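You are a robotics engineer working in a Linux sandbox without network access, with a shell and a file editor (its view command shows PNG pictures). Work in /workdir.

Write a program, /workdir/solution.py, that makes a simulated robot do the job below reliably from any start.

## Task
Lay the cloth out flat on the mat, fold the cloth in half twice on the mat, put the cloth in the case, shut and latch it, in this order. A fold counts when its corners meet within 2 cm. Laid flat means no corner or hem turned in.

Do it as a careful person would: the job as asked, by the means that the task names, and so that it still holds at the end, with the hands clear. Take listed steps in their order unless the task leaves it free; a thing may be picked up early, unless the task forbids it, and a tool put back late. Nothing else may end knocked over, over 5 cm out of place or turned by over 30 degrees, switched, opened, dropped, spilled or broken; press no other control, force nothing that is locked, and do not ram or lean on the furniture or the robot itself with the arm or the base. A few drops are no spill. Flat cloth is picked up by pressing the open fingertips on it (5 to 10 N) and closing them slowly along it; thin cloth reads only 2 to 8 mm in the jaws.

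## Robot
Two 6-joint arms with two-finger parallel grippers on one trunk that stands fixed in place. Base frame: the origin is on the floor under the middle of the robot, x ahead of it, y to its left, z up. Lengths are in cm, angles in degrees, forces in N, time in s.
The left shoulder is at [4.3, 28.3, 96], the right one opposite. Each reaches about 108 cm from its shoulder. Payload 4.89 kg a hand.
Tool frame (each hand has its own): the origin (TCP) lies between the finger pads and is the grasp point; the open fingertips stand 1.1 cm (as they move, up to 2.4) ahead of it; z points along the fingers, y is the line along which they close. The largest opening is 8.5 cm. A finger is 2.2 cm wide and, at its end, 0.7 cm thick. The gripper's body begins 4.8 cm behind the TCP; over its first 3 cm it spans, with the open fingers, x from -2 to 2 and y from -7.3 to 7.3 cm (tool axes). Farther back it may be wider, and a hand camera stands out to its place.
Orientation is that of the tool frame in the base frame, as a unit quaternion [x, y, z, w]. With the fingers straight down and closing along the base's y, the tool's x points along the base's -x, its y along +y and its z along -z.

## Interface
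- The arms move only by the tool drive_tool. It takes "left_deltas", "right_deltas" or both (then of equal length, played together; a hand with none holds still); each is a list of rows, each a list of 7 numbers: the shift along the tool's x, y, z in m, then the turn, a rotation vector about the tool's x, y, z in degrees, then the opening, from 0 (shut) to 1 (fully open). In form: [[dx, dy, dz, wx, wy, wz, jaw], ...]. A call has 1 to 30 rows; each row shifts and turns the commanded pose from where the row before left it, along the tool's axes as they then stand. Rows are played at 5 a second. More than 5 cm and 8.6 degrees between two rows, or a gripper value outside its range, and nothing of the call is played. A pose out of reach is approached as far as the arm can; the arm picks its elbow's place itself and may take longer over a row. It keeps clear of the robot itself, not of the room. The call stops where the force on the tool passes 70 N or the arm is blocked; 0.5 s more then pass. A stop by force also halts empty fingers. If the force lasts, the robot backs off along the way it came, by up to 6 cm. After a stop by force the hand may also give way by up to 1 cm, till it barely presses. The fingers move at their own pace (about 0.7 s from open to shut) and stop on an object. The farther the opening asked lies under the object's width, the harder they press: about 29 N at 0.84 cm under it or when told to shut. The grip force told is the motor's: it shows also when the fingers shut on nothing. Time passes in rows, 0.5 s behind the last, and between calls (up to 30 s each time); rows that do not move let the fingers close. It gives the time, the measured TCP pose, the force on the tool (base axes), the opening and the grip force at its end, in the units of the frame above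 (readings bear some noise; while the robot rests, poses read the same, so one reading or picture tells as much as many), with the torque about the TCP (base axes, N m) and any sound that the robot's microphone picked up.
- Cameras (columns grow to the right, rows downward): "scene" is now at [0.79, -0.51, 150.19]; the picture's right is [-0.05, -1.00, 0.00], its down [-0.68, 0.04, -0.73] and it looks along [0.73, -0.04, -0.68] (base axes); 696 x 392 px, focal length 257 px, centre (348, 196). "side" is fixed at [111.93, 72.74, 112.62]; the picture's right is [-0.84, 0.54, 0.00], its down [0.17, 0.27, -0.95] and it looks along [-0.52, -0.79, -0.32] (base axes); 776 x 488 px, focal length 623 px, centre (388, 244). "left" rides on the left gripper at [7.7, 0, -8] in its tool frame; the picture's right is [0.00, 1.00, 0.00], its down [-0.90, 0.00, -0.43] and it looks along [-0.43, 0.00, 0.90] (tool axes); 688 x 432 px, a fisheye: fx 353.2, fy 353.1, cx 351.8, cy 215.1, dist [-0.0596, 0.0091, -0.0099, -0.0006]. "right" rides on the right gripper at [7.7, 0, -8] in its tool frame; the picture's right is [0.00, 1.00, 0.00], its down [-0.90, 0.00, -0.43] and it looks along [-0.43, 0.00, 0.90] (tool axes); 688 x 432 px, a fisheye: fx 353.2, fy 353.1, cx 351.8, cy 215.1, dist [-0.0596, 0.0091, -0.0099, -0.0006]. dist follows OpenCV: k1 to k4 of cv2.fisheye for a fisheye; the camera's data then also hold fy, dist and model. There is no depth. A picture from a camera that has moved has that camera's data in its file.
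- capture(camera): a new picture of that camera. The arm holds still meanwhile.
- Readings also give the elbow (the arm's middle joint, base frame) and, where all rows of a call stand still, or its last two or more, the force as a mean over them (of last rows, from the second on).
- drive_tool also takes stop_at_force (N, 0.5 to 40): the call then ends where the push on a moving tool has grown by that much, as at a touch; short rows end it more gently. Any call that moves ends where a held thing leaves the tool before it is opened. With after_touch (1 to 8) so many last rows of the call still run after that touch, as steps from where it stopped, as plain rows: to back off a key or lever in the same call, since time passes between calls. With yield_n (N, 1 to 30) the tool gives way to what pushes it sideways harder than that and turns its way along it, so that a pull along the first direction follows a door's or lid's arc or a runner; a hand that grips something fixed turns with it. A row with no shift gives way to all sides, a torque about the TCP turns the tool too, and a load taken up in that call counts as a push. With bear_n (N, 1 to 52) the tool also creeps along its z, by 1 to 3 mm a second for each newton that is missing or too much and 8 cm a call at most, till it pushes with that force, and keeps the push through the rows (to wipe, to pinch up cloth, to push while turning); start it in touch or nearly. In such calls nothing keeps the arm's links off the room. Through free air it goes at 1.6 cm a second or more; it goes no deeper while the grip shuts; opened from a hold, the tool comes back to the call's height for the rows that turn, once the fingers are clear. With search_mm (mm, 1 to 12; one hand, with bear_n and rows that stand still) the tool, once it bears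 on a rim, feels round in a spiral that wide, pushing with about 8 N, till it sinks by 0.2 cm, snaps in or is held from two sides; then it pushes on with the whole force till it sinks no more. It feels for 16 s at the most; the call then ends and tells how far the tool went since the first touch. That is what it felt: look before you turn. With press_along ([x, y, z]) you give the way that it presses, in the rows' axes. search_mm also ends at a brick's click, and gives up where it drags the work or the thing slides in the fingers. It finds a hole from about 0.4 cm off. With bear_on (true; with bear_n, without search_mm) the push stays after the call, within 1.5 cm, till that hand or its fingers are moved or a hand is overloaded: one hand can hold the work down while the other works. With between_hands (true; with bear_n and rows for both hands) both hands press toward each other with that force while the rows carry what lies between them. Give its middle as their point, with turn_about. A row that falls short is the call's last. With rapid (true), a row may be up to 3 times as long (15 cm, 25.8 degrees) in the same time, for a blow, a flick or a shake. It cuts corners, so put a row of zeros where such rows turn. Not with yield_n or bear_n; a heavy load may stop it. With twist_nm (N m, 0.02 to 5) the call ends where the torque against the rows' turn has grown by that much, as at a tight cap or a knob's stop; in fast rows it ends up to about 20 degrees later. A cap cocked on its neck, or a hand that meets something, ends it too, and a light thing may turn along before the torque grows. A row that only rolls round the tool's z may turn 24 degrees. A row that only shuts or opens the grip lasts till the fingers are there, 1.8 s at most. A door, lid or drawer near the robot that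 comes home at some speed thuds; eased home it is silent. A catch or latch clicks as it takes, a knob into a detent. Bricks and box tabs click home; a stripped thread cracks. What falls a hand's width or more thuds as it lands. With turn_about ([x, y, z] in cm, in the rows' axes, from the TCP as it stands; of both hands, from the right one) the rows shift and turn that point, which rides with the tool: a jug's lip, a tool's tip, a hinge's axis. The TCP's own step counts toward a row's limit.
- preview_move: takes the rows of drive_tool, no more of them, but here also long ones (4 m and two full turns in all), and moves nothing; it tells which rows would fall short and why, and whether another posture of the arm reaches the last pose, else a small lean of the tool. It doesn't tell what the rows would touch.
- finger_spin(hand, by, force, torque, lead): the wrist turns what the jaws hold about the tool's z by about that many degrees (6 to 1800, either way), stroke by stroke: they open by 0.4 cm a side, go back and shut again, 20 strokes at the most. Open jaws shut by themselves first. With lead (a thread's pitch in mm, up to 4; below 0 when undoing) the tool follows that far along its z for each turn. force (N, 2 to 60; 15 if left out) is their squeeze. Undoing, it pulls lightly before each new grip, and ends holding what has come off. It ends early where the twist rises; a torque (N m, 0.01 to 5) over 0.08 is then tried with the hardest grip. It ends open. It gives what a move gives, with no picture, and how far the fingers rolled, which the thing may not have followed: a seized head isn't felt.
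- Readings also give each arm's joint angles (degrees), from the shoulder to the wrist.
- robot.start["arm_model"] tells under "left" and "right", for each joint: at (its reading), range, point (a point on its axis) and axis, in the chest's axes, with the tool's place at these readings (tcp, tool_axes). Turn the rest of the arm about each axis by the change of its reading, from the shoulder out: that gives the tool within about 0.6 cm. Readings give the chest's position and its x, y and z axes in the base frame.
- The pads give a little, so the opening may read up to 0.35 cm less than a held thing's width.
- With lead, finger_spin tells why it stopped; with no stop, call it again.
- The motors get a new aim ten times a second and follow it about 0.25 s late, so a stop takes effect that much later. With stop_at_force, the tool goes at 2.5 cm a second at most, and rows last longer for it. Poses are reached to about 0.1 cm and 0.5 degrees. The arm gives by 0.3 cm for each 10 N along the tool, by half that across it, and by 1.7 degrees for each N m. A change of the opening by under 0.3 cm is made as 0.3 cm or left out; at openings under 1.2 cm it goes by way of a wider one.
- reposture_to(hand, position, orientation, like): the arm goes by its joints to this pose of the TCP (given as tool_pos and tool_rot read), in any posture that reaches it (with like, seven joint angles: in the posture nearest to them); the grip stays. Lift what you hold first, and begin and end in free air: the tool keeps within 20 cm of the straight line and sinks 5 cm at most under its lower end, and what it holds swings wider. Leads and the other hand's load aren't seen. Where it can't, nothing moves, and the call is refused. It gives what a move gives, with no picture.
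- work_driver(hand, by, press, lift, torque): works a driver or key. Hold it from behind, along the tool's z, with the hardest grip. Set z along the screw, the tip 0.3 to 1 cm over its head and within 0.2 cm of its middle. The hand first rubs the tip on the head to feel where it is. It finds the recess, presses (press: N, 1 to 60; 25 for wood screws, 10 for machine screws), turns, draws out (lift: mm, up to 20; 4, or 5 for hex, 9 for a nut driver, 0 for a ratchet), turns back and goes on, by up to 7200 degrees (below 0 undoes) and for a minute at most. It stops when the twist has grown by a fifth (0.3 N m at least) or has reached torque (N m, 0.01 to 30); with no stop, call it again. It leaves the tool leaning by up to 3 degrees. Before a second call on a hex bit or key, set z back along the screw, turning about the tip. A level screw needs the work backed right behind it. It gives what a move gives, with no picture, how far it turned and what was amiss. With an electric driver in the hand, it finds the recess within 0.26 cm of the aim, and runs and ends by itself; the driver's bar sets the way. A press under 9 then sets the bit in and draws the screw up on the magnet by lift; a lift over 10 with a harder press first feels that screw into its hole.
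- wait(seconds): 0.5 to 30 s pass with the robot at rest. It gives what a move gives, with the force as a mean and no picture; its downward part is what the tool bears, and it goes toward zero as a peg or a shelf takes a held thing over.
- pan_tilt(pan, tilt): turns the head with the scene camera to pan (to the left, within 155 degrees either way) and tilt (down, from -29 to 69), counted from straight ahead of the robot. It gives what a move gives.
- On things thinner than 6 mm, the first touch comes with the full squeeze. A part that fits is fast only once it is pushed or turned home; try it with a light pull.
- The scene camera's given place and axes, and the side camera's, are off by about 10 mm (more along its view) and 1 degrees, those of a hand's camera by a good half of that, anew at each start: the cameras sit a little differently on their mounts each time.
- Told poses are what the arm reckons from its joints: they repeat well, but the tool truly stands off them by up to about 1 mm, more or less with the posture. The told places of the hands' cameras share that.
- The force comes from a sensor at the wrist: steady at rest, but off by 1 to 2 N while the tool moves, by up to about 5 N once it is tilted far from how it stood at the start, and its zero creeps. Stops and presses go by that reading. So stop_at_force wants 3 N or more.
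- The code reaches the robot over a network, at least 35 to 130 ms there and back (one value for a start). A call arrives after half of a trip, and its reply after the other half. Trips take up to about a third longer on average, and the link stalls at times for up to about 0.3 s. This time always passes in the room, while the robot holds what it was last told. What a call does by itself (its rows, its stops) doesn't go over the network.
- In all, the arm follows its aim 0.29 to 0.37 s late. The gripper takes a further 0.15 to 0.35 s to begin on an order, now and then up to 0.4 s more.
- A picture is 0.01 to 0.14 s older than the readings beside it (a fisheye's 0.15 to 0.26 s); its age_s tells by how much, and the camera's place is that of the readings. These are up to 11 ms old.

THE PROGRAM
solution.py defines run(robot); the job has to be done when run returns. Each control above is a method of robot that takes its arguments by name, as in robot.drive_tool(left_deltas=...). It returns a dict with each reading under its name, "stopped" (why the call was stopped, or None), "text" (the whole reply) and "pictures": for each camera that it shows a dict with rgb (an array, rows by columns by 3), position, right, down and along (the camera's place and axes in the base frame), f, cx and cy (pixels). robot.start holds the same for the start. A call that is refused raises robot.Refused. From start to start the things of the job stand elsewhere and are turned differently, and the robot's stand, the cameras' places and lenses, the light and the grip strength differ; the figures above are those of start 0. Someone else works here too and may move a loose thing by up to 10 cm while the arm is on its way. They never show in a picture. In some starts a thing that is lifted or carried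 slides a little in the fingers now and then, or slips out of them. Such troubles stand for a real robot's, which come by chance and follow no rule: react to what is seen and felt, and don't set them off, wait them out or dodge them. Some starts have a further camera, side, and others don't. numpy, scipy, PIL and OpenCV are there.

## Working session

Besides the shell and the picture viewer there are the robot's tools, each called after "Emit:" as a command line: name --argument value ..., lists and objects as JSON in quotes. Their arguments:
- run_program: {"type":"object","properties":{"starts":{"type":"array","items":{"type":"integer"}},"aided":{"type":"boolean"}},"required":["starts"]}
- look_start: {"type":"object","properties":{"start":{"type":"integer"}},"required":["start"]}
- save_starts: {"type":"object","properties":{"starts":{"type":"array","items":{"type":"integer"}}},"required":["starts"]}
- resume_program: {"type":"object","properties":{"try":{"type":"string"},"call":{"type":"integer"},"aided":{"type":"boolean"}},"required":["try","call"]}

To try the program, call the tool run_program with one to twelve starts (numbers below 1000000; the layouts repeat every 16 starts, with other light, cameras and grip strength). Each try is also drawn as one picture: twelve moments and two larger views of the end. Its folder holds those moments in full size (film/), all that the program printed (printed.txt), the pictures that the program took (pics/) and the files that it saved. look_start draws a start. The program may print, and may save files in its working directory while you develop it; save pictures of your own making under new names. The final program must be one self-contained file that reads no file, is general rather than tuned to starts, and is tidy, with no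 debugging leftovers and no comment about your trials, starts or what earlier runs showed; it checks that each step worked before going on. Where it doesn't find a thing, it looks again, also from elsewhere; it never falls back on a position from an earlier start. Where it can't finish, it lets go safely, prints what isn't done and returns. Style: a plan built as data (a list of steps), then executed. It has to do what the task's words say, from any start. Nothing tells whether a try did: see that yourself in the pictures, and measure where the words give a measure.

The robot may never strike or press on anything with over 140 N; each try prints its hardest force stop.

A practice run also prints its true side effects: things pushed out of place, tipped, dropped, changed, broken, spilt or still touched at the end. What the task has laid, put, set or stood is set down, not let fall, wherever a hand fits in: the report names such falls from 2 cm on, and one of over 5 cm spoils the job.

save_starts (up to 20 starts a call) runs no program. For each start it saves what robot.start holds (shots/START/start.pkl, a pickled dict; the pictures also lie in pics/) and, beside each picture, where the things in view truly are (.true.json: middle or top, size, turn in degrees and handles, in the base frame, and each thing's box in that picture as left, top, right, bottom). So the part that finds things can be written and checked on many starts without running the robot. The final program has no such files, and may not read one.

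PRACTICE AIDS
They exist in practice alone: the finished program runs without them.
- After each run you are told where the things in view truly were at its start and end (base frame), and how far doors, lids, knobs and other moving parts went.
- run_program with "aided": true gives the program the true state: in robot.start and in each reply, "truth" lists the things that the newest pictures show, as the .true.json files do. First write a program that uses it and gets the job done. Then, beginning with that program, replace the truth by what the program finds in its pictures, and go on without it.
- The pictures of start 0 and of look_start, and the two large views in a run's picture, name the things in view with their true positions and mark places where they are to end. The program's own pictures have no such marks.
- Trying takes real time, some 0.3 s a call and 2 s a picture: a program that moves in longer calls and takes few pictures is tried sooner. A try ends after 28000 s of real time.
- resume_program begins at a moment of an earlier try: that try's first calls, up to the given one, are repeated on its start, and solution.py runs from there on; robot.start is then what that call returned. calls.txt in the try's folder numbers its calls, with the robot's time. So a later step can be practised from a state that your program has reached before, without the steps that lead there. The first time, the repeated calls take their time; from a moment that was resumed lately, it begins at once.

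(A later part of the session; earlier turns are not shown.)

View /tmp/m.png

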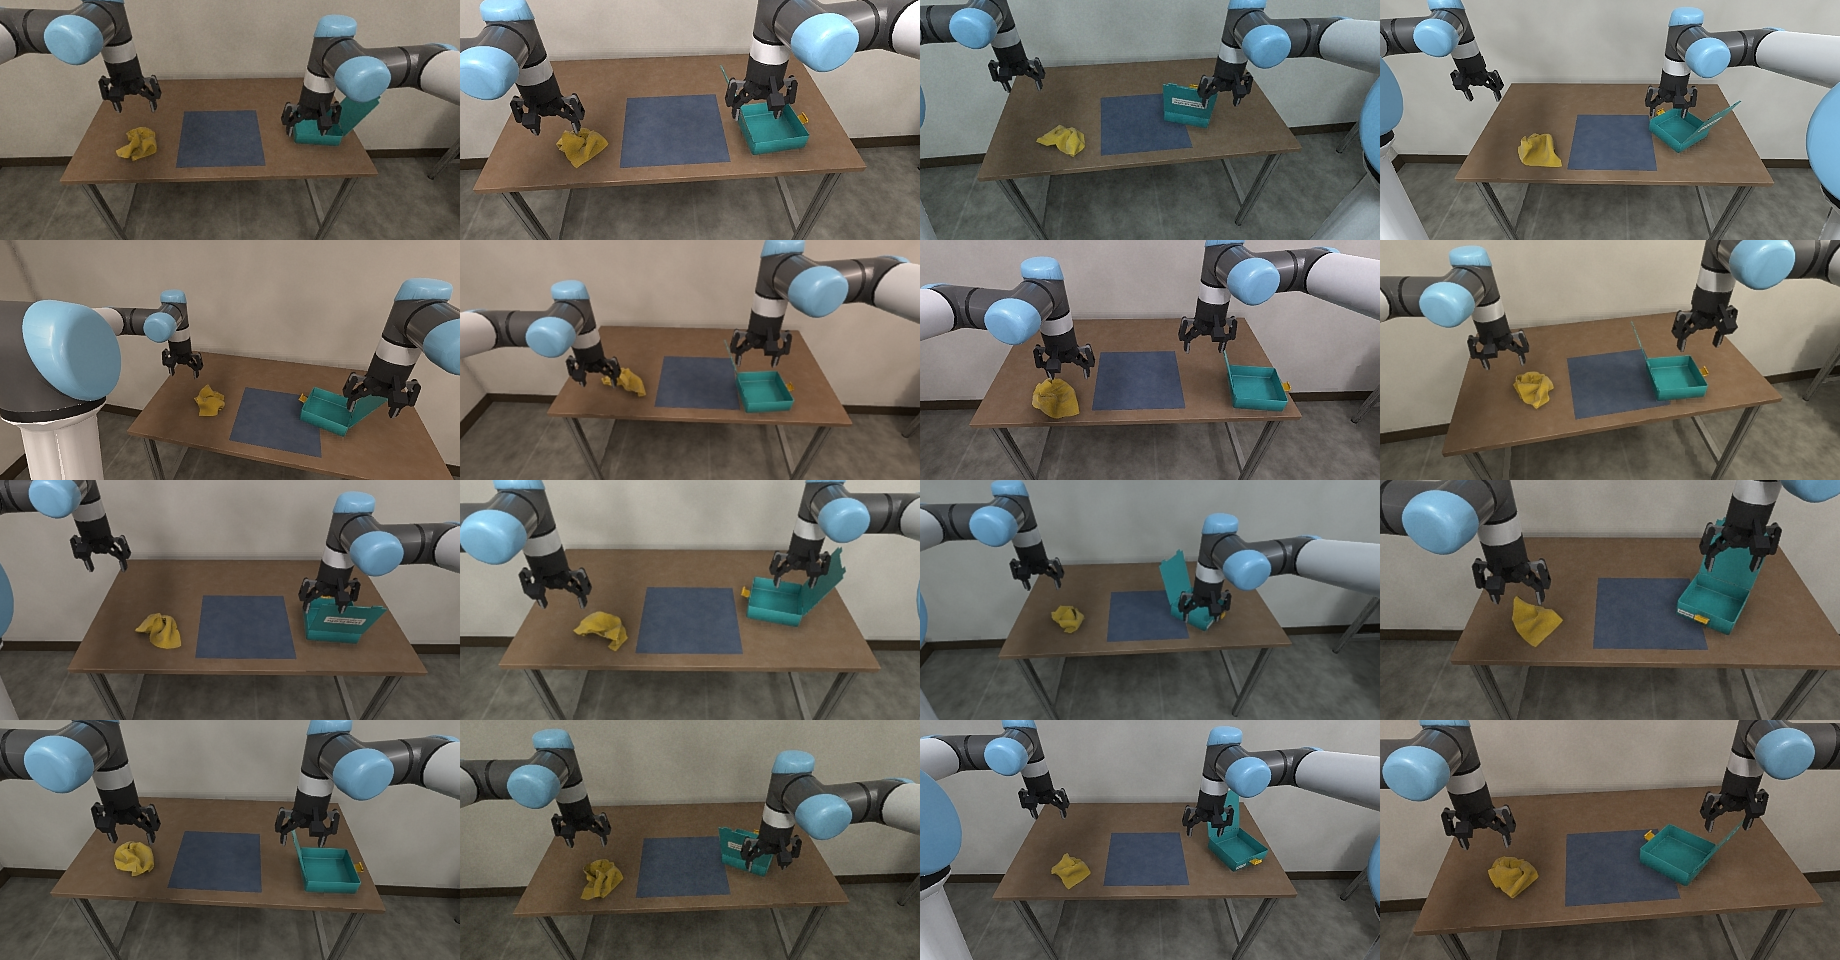

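View /tmp/m2.png

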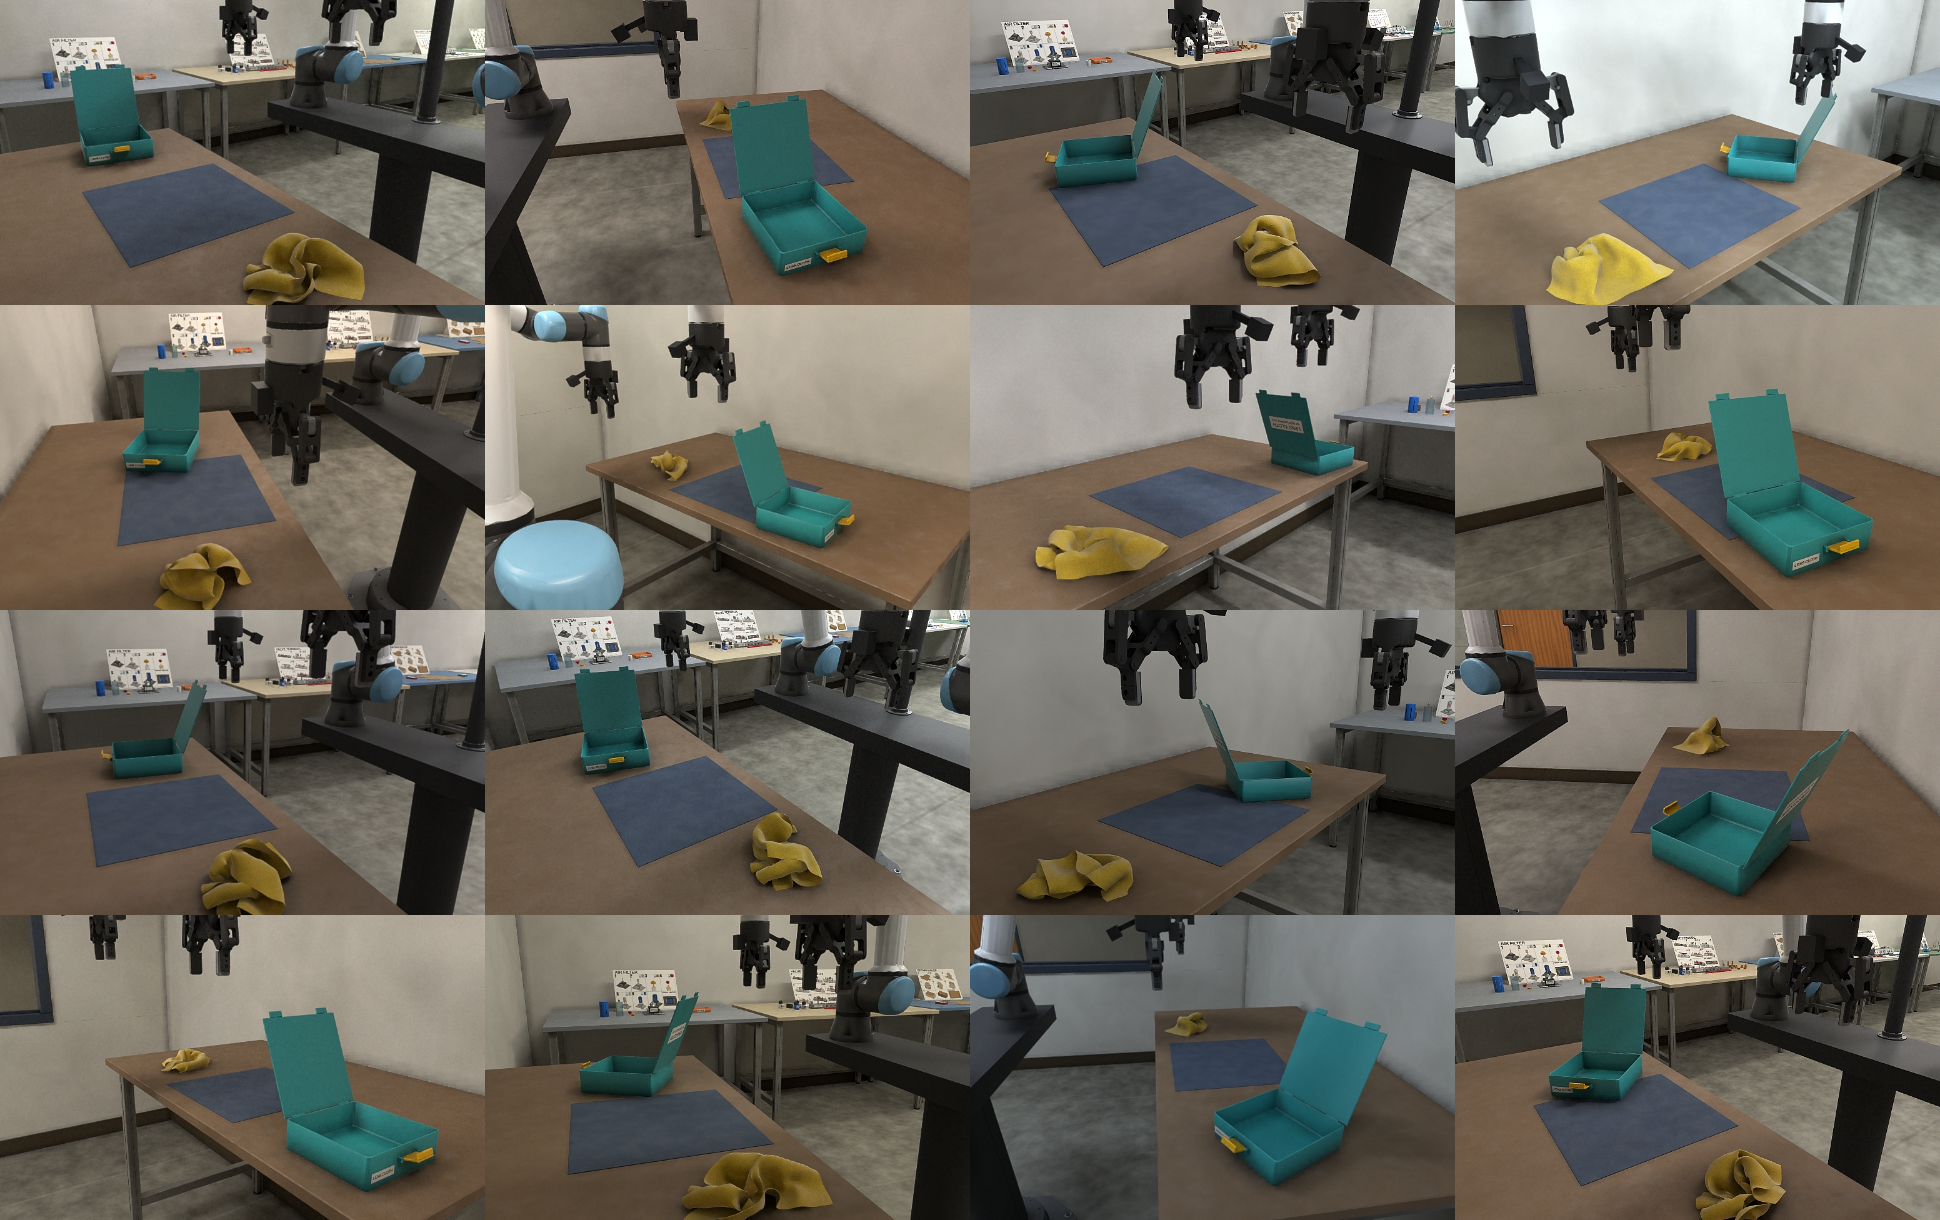

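```bash
mkdir -p /workdir/dev && cd /workdir/dev && cat > base.py <<'E'
import numpy as np, cv2
from scipy.spatial.transform import Rotation as Rot
HANDS=("left","right")
def unit(v):
    v=np.asarray(v,float); return v/np.linalg.norm(v)
def frame(z,y):
    z=unit(z); y=np.asarray(y,float); y=unit(y-z*(y@z)); return np.column_stack([np.cross(y,z),y,z])
def down(yaw=0,tilt=0,tdir=None):
    R=Rot.from_euler('z',yaw,degrees=True).as_matrix()@np.diag([-1.,1,-1])
    a=np.radians(yaw if tdir is None else tdir)
    return Rot.from_rotvec(np.radians(tilt)*np.array([np.sin(a),-np.cos(a),0])).as_matrix()@R
class Bot:
    def __init__(s,robot):
        s.r=robot; s.last=robot.start; s.jaw={h:min(1,s.last[h+'_width']/8.5) for h in HANDS}
        for h in HANDS:
            if s.jaw[h]<.15: s.jaw[h]=0
    def pos(s,h): return np.array(s.last[h+'_tool_pos'],float)
    def rot(s,h): return Rot.from_quat(s.last[h+'_tool_rot']).as_matrix()
    def note(s,rep,tag=''):
        if 'left_tool_pos' in rep: s.last=rep
        print(tag,'t=%.1f'%rep.get('time_s',-1),rep.get('stopped'),[(h[0],rep[h+'_tool_pos'],rep[h+'_width'],rep[h+'_ft_force']) for h in HANDS if h+'_tool_pos' in rep],list(rep.get('pictures',{})),flush=True)
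        return rep
    def path(s,paths,**kw):
        n=max(len(p) for p in paths.values()); rows={}
        for h,p in paths.items():
            p=list(p)+[p[-1]]*(n-len(p)); P,R=s.pos(h),s.rot(h); out=[]
            for q,Q,j in p:
                out.append([float(x) for x in list(R.T@(np.asarray(q)-P)/100)+list(Rot.from_matrix(R.T@Q).as_rotvec(degrees=True))+[j]]); P,R=np.asarray(q),Q
            rows[h]=out; s.jaw[h]=p[-1][2]
        for i in range(0,n,30):
            rep=s.note(s.r.drive_tool(**{h+'_deltas':r[i:i+30] for h,r in rows.items()},**kw),'drive')
            if rep['stopped']: break
        return rep
    def go(s,step=4.,n=1,kw={},**goals):
        G={}
        for h,g in goals.items():
            p,R,j=(list(g)+[None,None])[:3]
            p=s.pos(h) if p is None else np.array(p,float); R=s.rot(h) if R is None else R; j=s.jaw[h] if j is None else j
            w=Rot.from_matrix(s.rot(h).T@R).as_rotvec(); G[h]=(p,w,j)
            n=max(n,int(np.ceil(np.linalg.norm(p-s.pos(h))/step)),int(np.ceil(np.degrees(np.linalg.norm(w))/8)))
        return s.path({h:[(s.pos(h)+(p-s.pos(h))*t,s.rot(h)@Rot.from_rotvec(w*t).as_matrix(),j) for t in np.arange(1,n+1)/n] for h,(p,w,j) in G.items()},**kw)
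    def cap(s,c):
        rep=s.r.capture(camera=c)
        for t in rep.get('truth',[]) or []:
            if isinstance(t,dict) and t.get('name')=='cloth': print('   cloth',t)
        return rep['pictures'][c]
E
cat > e1.py <<'E'
import time,os
def run(robot):
    b=Bot(robot); print(os.getcwd(), robot.start['truth'])
    t=time.time()
    r=b.go(left=([68,34,102],down(0,0)),right=([70,-38,105],down(0,0))); print(r['text']); print(r.keys()); print(time.time()-t)
    r=robot.capture(camera='left'); print(r['text'],r.keys()); print(time.time()-t)
    b.cap('right')
    b.go(right=([80,-15,95],down(-80,20)));b.cap('right')
    b.go(right=([82,-22,84],down(-80,20)));b.cap('right')
    b.go(right=([70,-20,105],down(0,0)))
    b.go(left=([77,34,84],down(0,0),.6)); b.cap('left')
    r=b.go(left=([77,34,74],),kw=dict(stop_at_force=4)); print(r['text']); print(time.time()-t)
    r=b.go(left=(None,None,0),n=5); print(r['text'])
    b.go(left=([72,25,112],)); print(time.time()-t)
    b.cap('side');b.cap('scene');b.cap('left')
    b.go(right=([70,-10,98],frame([0,1,0],[1,0,0])))
    b.cap('right');b.cap('scene');b.cap('side'); print(time.time()-t)
E
cat base.py e1.py > ../solution.py
```

```text
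(no output)
```

Emit:
run_program --starts '[0]' --aided true

```text
start 0: the program ran to its end; ended at 29 s after 20 calls; force stops 0; side effects: lc cloth is still touched; picture: runs/002_start0/film.png
truly, at the start (base frame, cm): cloth middle [77.1, 34.0, 75.6], its own corners [[87.3, 34.7, 74.1], [80.0, 28.3, 74.1], [67.6, 35.0, 74.1], [73.2, 43.3, 74.1]], 30% lying open; mat top [81.0, 0.0, 74.2], turned -90.0 degrees; case top [83.3, -41.7, 74.4], turned 172.0 degrees; case latch middle [84.8, -30.5, 78.4], turned to 75.0 degrees (shut 0.0, open 75.0)
truly, at the end (base frame, cm): cloth middle [72.1, 26.2, 106.0], its own corners [[73.7, 30.7, 99.3], [73.0, 23.8, 93.2], [66.2, 25.3, 100.7], [69.9, 30.6, 103.0]], 16% lying open; mat top [81.0, 0.0, 74.2], turned -90.0 degrees; case top [83.3, -41.7, 74.4], turned 172.0 degrees; case latch middle [84.8, -30.5, 78.4], turned to 75.0 degrees (shut 0.0, open 75.0); case middle [83.4, -41.3, 76.9], turned 172.0 degrees
truly, parts that move: case latch turns from 0 (shut) to 75 (open) degrees: 75 at the start, 75 to 75 on the way, 75 at the end; case lid turns from 0 (shut) to 112 (open) degrees: 112 at the start, 112 to 112 on the way, 112 at the end
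0.001]
right_ft_force: [-0.5, 0.4, -0.4]
right_mean force: [-0.63, 0.49, -0.55]
right_ft_torque: [-0.08, -0.07, -0.01]
right_width: 8.51
right_grip_force: 0.0
right_joint angles: [7.5, 24.4, 0.0, 73.5, 97.9, 89.9, 7.6]
right_elbow: [23.3, -39.0, 134.71]
left joints allow a turn about the tool's z of: [170.0, -180.0]
chest position: [-0.01, -0.01, 96.01]
chest axes: [[1.0, 0.0, 0.0002], [0.0, 1.0, 0.0001], [-0.0002, -0.0001, 1.0]]
head pan, tilt: [-3.1, 42.9]
drive t=25.2 None [('l', [72.21, 24.95, 111.75], 0.29, [-0.9, -0.7, -0.5]), ('r', [70.02, -20.01, 105.11], 8.51, [-0.6, 0.6, -0.1])] []
45.7595899105072
   cloth {'name': 'cloth', 'centre': [72.0, 26.2, 106.0], 'corners': [[81.6, 30.9, 102.2], [65.3, 30.4, 109.2], [64.4, 20.7, 106.3], [82.8, 29.8, 102.3]], 'top_z': 114.0, 'own_corners': [[73.7, 30.8, 99.3], [72.8, 24.2, 93.2], [66.3, 25.4, 100.7], [69.9, 30.5, 103.0]], 'lies_open': 0.16}
   cloth {'name': 'cloth', 'centre': [72.1, 26.2, 106.0], 'corners': [[81.6, 30.9, 102.2], [65.3, 30.4, 109.2], [64.5, 20.6, 106.3], [82.8, 29.8, 102.3]], 'top_z': 114.0, 'own_corners': [[73.7, 30.7, 99.2], [72.8, 24.4, 93.2], [66.2, 25.4, 100.7], [69.8, 30.5, 103.0]], 'lies_open': 0.16}
   cloth {'name': 'cloth', 'centre': [72.1, 26.2, 105.9], 'corners': [[81.6, 30.8, 102.1], [64.2, 27.9, 105.6], [64.6, 20.5, 106.2], [82.9, 29.8, 102.2]], 'top_z': 114.0, 'own_corners': [[73.8, 30.6, 99.2], [72.8, 24.4, 93.1], [66.1, 25.3, 100.7], [69.8, 30.5, 103.0]], 'lies_open': 0.16}
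drive t=29.2 None [('l', [72.22, 24.93, 111.75], 0.29, [-0.8, 0.6, 0.1]), ('r', [70.04, -10.0, 97.98], 8.51, [2.0, -0.6, -0.3])] []
   cloth {'name': 'cloth', 'centre': [72.1, 26.2, 106.0], 'corners': [[81.6, 30.8, 102.2], [65.3, 30.5, 109.3], [64.5, 20.6, 106.3], [82.8, 29.7, 102.2]], 'top_z': 114.0, 'own_corners': [[73.6, 30.7, 99.3], [72.9, 23.8, 93.2], [66.1, 25.3, 100.7], [69.8, 30.5, 103.0]], 'lies_open': 0.16}
   cloth {'name': 'cloth', 'centre': [72.1, 26.2, 106.0], 'corners': [[81.6, 30.9, 102.2], [65.3, 30.5, 109.2], [64.5, 20.6, 106.3], [82.8, 29.7, 102.2]], 'top_z': 114.0, 'own_corners': [[73.6, 30.7, 99.2], [73.0, 23.8, 93.2], [66.1, 25.3, 100.7], [69.8, 30.5, 103.0]], 'lies_open': 0.16}
   cloth {'name': 'cloth', 'centre': [72.1, 26.2, 106.0], 'corners': [[81.6, 30.9, 102.2], [65.3, 30.5, 109.2], [64.5, 20.6, 106.3], [82.8, 29.7, 102.2]], 'top_z': 114.0, 'own_corners': [[73.6, 30.7, 99.2], [73.0, 23.8, 93.2], [66.2, 25.3, 100.7], [69.9, 30.5, 103.0]], 'lies_open': 0.16}
59.50151014328003
```

```bash
cd /workdir/runs/002_start0; ls . pics film; cat calls.txt | cut -c1-200; cut -c1-260 printed.txt | grep -v "^   cloth" | head -120
```

```text
.:
calls.txt
film
film.png
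pics
printed.txt
solution.py

film:
00_0s.png
01_5s.png
02_5s.png
03_12s.png
04_12s.png
05_22s.png
06_22s.png
07_25s.png
08_25s.png
09_29s.png
10_29s.png
11_29s.png

pics:
000_left.json
000_left.png
000_right.json
000_right.png
000_scene.json
000_scene.png
000_side.json
000_side.png
002_left.json
002_left.png
003_right.json
003_right.png
005_right.json
005_right.png
008_right.json
008_right.png
012_left.json
012_left.png
017_side.json
017_side.png
018_scene.json
018_scene.png
019_left.json
019_left.png
021_right.json
021_right.png
022_scene.json
022_scene.png
023_side.json
023_side.png
1 2.0 s drive_tool
2 2.0 s capture
3 2.0 s capture
4 5.0 s drive_tool
5 5.0 s capture
6 6.6 s drive_tool
7 6.6 s capture
8 9.6 s drive_tool
9 11.5 s drive_tool
10 11.8 s capture
11 15.9 s drive_tool
12 22.4 s drive_tool
13 25.2 s drive_tool
14 25.2 s capture
15 25.3 s capture
16 25.3 s capture
17 29.2 s drive_tool
18 29.2 s capture
19 29.2 s capture
20 29.3 s capture
/workdir/runs/002_start0 [{'name': 'cloth', 'centre': [77.1, 34.0, 75.6], 'corners': [[73.2, 43.3, 74.1], [67.6, 35.0, 74.1], [72.6, 26.4, 74.1], [87.3, 34.7, 74.1]], 'top_z': 80.4, 'own_corners': [[87.3, 34.7, 74.1], [80.0, 28.3, 74.1], [67.6, 35.0, 74.1], [7
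drive t=2.0 None [('l', [68.04, 34.07, 101.93], 8.51, [-0.2, 0.6, 0.5]), ('r', [69.97, -38.0, 104.99], 8.51, [0.1, 0.4, -0.5])] []
time_s: 2.0
left_tool_pos: [68.04, 34.07, 101.93]
left_tool_rot: [0.0, 1.0, -0.001, -0.001]
left_ft_force: [-0.2, 0.6, 0.5]
left_ft_torque: [-0.07, -0.04, 0.0]
left_width: 8.51
left_grip_force: 0.1
left_joint angles: [-5.1, 18.1, 0.0, 87.0, 105.1, 89.9, -5.1]
left_elbow: [19.19, 42.51, 136.4]
right_tool_pos: [69.97, -38.0, 104.99]
right_tool_rot: [0.001, 1.0, 0.0, -0.001]
right_ft_force: [0.1, 0.4, -0.5]
right_ft_torque: [-0.07, 0.01, 0.0]
right_width: 8.51
right_grip_force: 0.0
right_joint angles: [-8.5, 19.4, 0.0, 80.7, 100.0, 90.0, -8.4]
right_elbow: [20.11, -43.4, 136.11]
left joints allow a turn about the tool's z of: [170.0, -180.0]
right joints allow a turn about the tool's z of: [180.0, -160.0]
chest position: [0.02, -0.0, 96.01]
chest axes: [[1.0, 0.0, -0.0002], [0.0, 1.0, -0.0001], [0.0002, 0.0001, 1.0]]
head pan, tilt: [-3.1, 42.9]
dict_keys(['stopped', 'text', 'time_s', 'left_tool_pos', 'left_tool_rot', 'left_ft_force', 'left_ft_torque', 'left_width', 'left_grip_force', 'left_joint angles', 'left_elbow', 'right_tool_pos', 'right_tool_rot', 'right_ft_force', 'right_ft_torque', 'right_wid
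1.0060093402862549
taken dict_keys(['stopped', 'text', 'taken', 'truth', 'pictures'])
1.962684154510498
drive t=5.0 None [('l', [68.01, 34.07, 101.94], 8.51, [0.2, 0.2, 0.4]), ('r', [79.94, -14.96, 94.98], 8.51, [-0.5, 1.4, -0.5])] []
drive t=6.6 None [('l', [68.0, 34.0, 101.95], 8.51, [-0.1, 0.1, 1.0]), ('r', [82.05, -22.0, 84.0], 8.51, [-0.8, 1.2, 0.4])] []
drive t=9.6 None [('l', [67.99, 34.0, 101.95], 8.51, [-0.1, -0.1, 0.8]), ('r', [70.04, -20.01, 105.09], 8.51, [0.1, 0.5, -0.1])] []
drive t=11.5 None [('l', [77.02, 34.01, 84.03], 5.13, [0.2, 0.0, 0.1]), ('r', [70.04, -20.01, 105.09], 8.51, [-0.8, 0.7, -0.9])] []
drive t=15.9 stopped in row 3 (left hand): the force on the tool changed by as much as was asked; the commanded pose now lies on the row's line, as far along as the tool got [('l', [77.08, 34.04, 76.39], 5.17, [-0.7, -0.5, 2.6]), ('r', [70.03, -20.01, 105.1], 
time_s: 15.9
left_tool_pos: [77.08, 34.04, 76.39]
left_tool_rot: [0.0, 1.0, 0.0, 0.0]
left_ft_force: [-0.7, -0.5, 2.6]
left_ft_torque: [0.07, -0.1, 0.02]
left_width: 5.17
left_grip_force: 0.2
left_joint angles: [-4.4, 45.4, 0.0, 84.7, 130.1, 90.0, -4.4]
left_elbow: [36.21, 43.61, 125.81]
right_tool_pos: [70.03, -20.01, 105.1]
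right_tool_rot: [0.001, 1.0, 0.001, -0.001]
right_ft_force: [-0.7, 0.5, -0.4]
right_ft_torque: [-0.07, -0.11, -0.01]
right_width: 8.51
right_grip_force: 0.0
right_joint angles: [7.5, 24.4, 0.0, 73.5, 97.9, 89.9, 7.6]
right_elbow: [23.3, -39.0, 134.71]
left joints allow a turn about the tool's z of: [170.0, -180.0]
chest position: [0.0, -0.0, 96.01]
chest axes: [[1.0, 0.0, 0.0001], [0.0, 1.0, 0.0], [-0.0001, 0.0, 1.0]]
head pan, tilt: [-3.1, 42.9]
stopped in row 3 (left hand): the force on the tool changed by as much as was asked; the commanded pose now lies on the row's line, as far along as the tool got
18.323789834976196
drive t=22.4 None [('l', [77.08, 34.04, 76.67], 0.29, [-1.0, 0.5, 6.2]), ('r', [70.02, -20.01, 105.11], 8.51, [-0.5, 0.4, -0.4])] []
time_s: 22.4
left_tool_pos: [77.08, 34.04, 76.67]
left_tool_rot: [0.0, 1.0, -0.001, 0.004]
left_ft_force: [-1.0, 0.5, 6.2]
left_mean force: [-0.92, 0.39, 5.86]
left_ft_torque: [-0.04, -0.14, 0.0]
left_width: 0.29
left_grip_force: 8.1
left_joint angles: [-4.5, 45.1, 0.0, 85.0, 130.4, 89.9, -4.4]
left_elbow: [36.12, 43.57, 125.99]
right_tool_pos: [70.02, -20.01, 105.11]
right_tool_rot: [0.001, 1.0, 0.001, -0.001]
right_ft_force: [-0.5, 0.4, -0.4]
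right_mean force: [-0.63, 0.49, -0.55]
right_ft_torque: [-0.08, -0.07, -0.01]
right_width: 8.51
right_grip_force: 0.0
right_joint angles: [7.5, 24.4, 0.0, 73.5, 97.9, 89.9, 7.6]
right_elbow: [23.3, -39.0, 134.71]
left joints allow a turn about the tool's z of: [170.0, -180.0]
chest position: [-0.01, -0.01, 96.01]
chest axes: [[1.0, 0.0, 0.0002], [0.0, 1.0, 0.0001], [-0.0002, -0.0001, 1.0]]
head pan, tilt: [-3.1, 42.9]
drive t=25.2 None [('l', [72.21, 24.95, 111.75], 0.29, [-0.9, -0.7, -0.5]), ('r', [70.02, -20.01, 105.11], 8.51, [-0.6, 0.6, -0.1])] []
45.7595899105072
drive t=29.2 None [('l', [72.22, 24.93, 111.75], 0.29, [-0.8, 0.6, 0.1]), ('r', [70.04, -10.0, 97.98], 8.51, [2.0, -0.6, -0.3])] []
59.50151014328003
```

View /workdir/runs/002_start0/film.png

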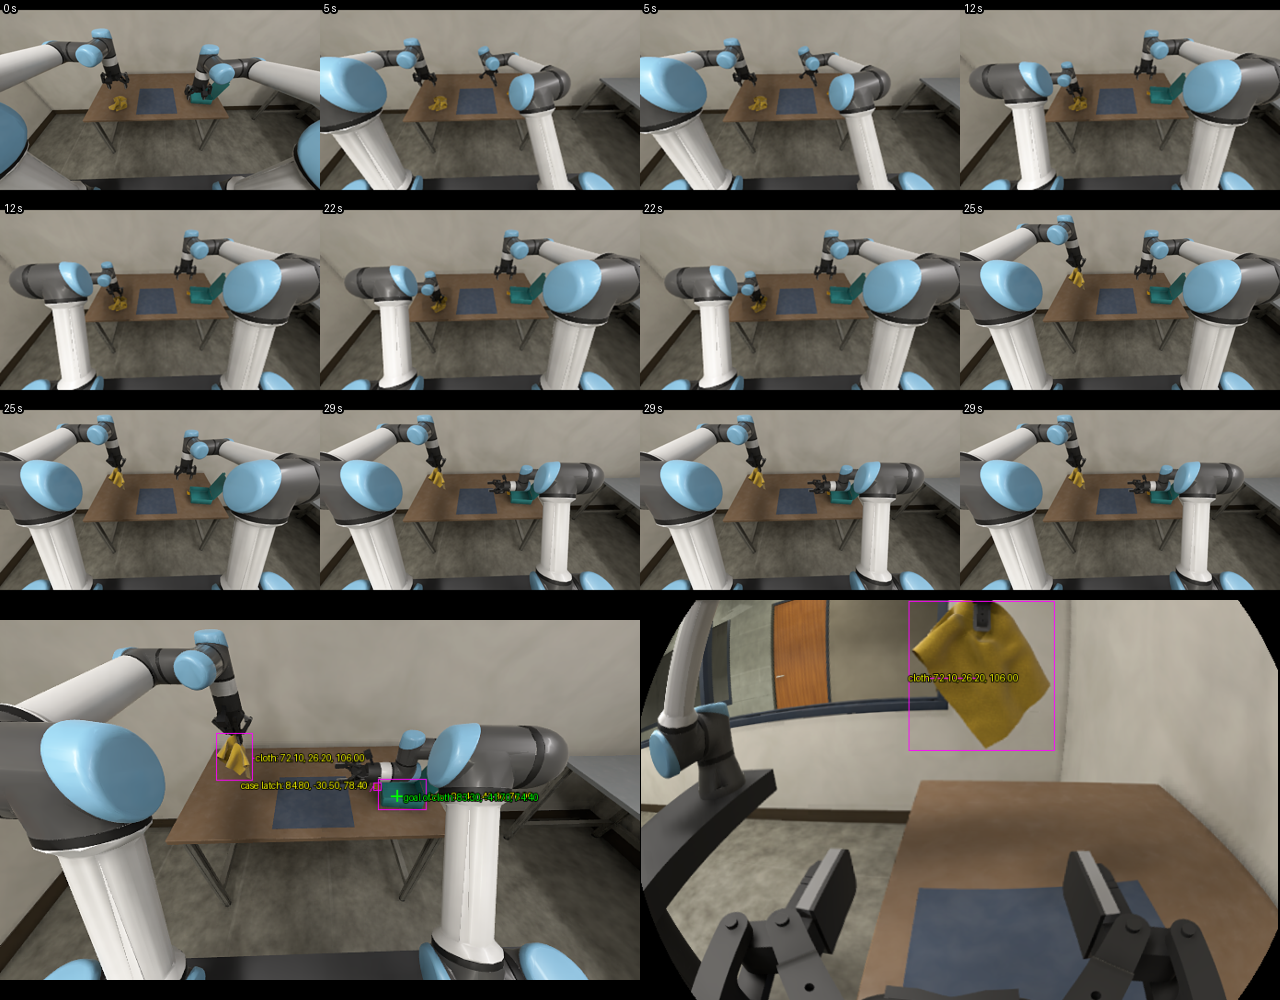

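```bash
cd /workdir/dev; cat > mont.py <<'E'
import sys,cv2,numpy as np,glob,os
# usage: mont.py cols width files...
cols=int(sys.argv[1]);W=int(sys.argv[2]);fs=sys.argv[3:]
ims=[]
for f in fs:
    im=cv2.imread(f);H=int(W*432/688);s=min(W/im.shape[1],H/im.shape[0]);im=cv2.resize(im,None,fx=s,fy=s,interpolation=cv2.INTER_AREA if s<1 else cv2.INTER_CUBIC)
    c=np.zeros((H,W,3),np.uint8);c[:im.shape[0],:im.shape[1]]=im[:H,:W]
    p=f.split('/');cv2.putText(c,(p[-3][:14]+' ' if len(p)>2 else '')+p[-1][:-4],(3,13),0,.45,(0,0,255),1);ims.append(c)
while len(ims)%cols: ims.append(ims[0]*0)
cv2.imwrite('/tmp/m.png',np.vstack([np.hstack(ims[i:i+cols]) for i in range(0,len(ims),cols)]))
E
cd ../runs/002_start0/pics; python3 /workdir/dev/mont.py 2 688 002_left.png 003_right.png 005_right.png 008_right.png 012_left.png 019_left.png 021_right.png 023_side.png
```

```text
(no output)
```

View /tmp/m.png

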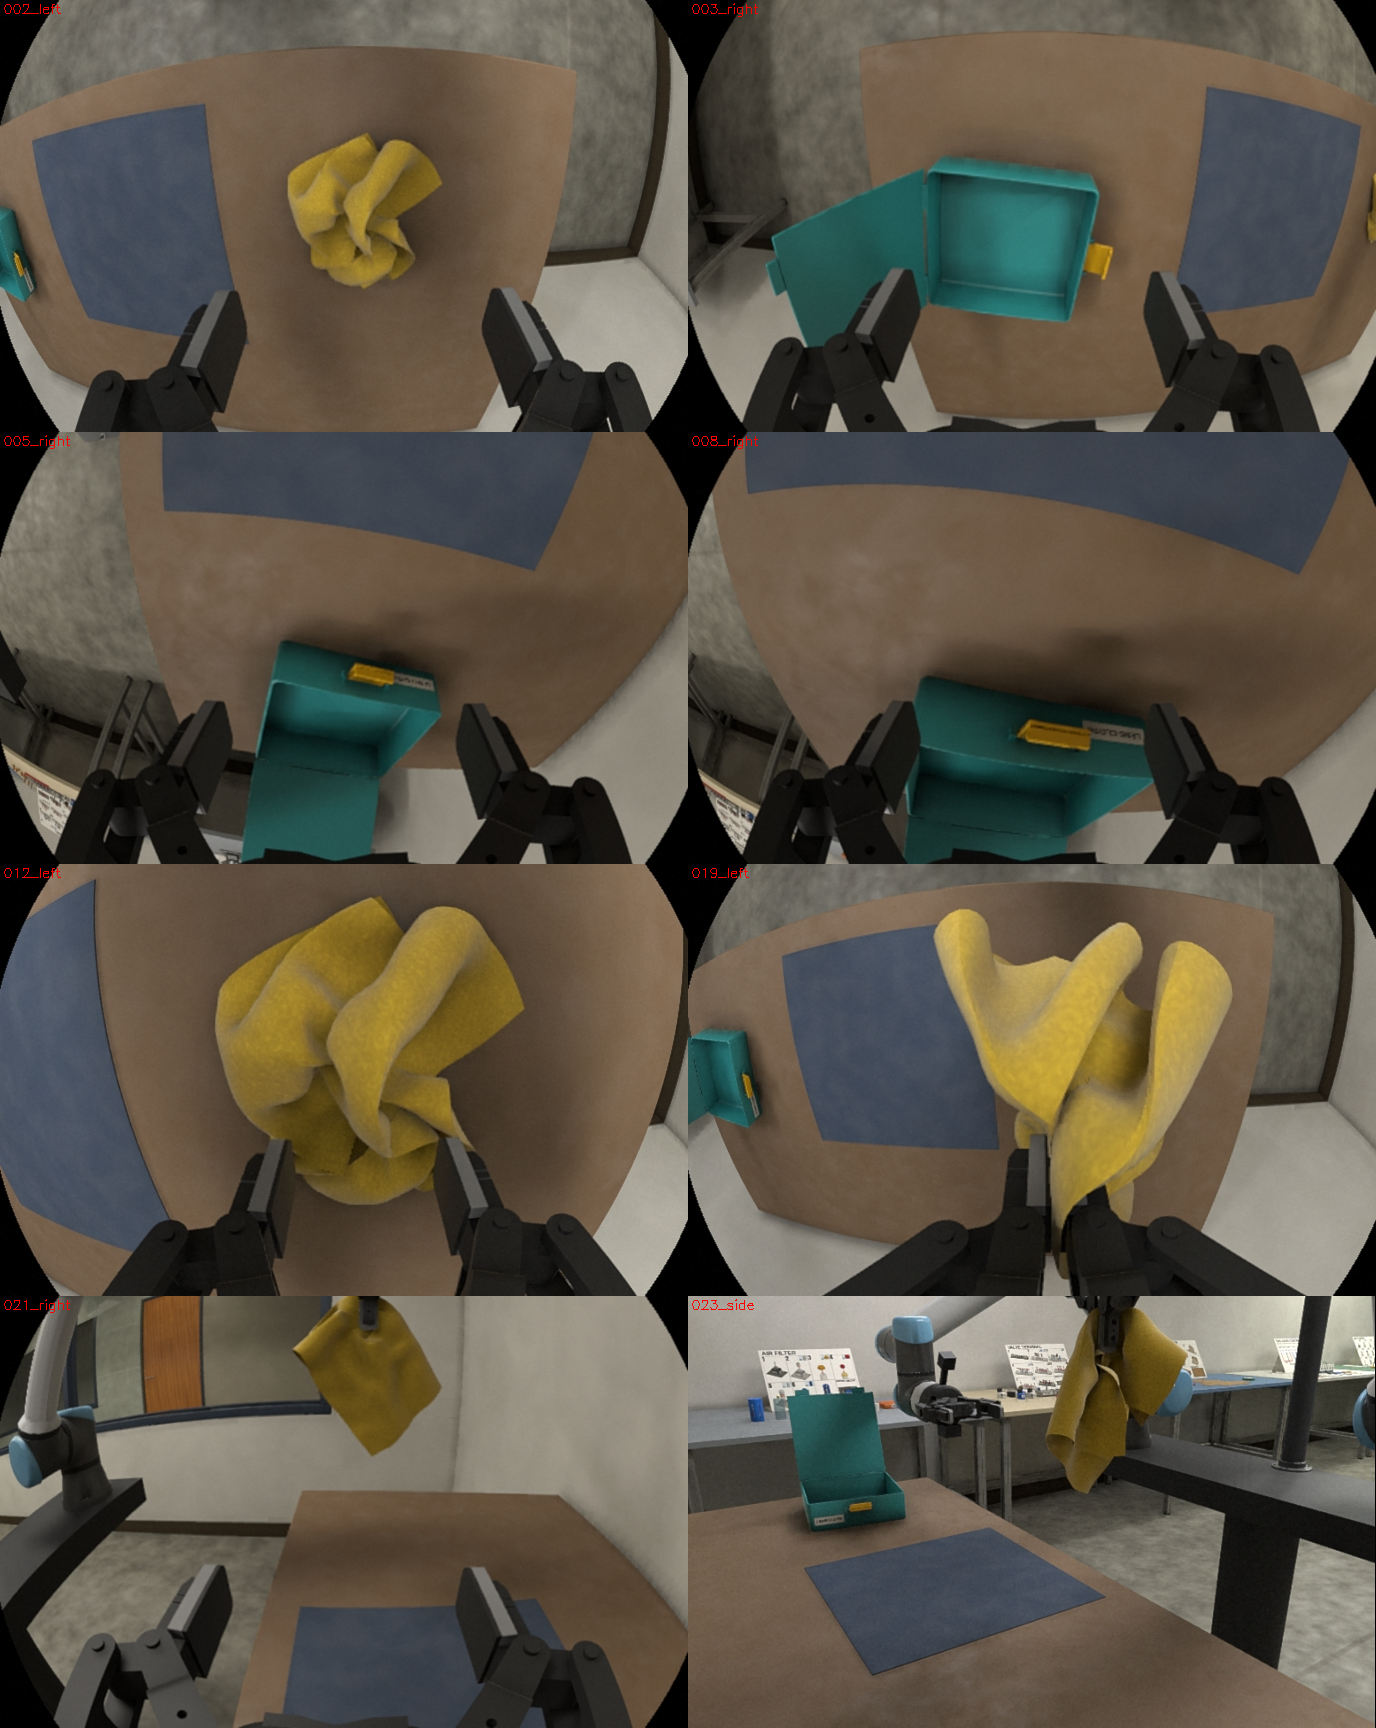

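```bash
cd /workdir/dev; cat > e2.py <<'E'
import time,os
def cloth(robot):
    for c in ('scene','left','right'):
        for t in robot.capture(camera=c)['truth']:
            if t['name']=='cloth': print('   cloth',t['own_corners'],t['lies_open'],t['top_z']); return t
def run(robot):
    b=Bot(robot); t0=time.time()
    T={t['name']:t for t in robot.start['truth']}
    c=T['cloth']; K=np.array(c['own_corners']); m=np.array(c['centre'])
    k=K[2]; d=unit((k-m)*[1,1,0]); print(k,d)
    g=k-d*2.0
    yaw=np.degrees(np.arctan2(-d[1],-d[0]))
    R=down(yaw)
    b.go(left=([g[0],g[1],95],R,.4),right=([60,-20,110],down(0)))
    b.go(left=([g[0],g[1],77.5],R,.4)); b.cap('left')
    b.go(left=([g[0],g[1],74],),kw=dict(stop_at_force=4))
    r=b.path({'left':[(b.pos('left'),b.rot('left'),j) for j in (.3,.2,.1,0,0)]},bear_n=6); print(r['text'])
    b.cap('left')
    b.go(left=([g[0],g[1],100],))
    b.go(left=([68,20,122],down(0)),right=([68,-15,108],frame([0,1,0.2],[1,0,0])))
    robot.wait(seconds=1)
    cloth(robot);b.cap('right');b.cap('side')
    b.go(left=(None,down(90)));robot.wait(seconds=1);cloth(robot);b.cap('right');b.cap('side')
    b.go(left=(None,down(0)),right=([60,-15,112],down(0)))
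    b.go(left=([86,12,114],down(0)));
    b.go(left=([84,12,106],),step=2)
    b.go(left=([58,12,78],),step=2)
    b.cap('side')
    b.go(left=(None,None,.4))
    b.go(left=([62,12,105],))
    cloth(robot);b.cap('left');b.cap('side')
    print(time.time()-t0)
E
cat base.py e2.py > ../solution.py
```

```text
(no output)
```

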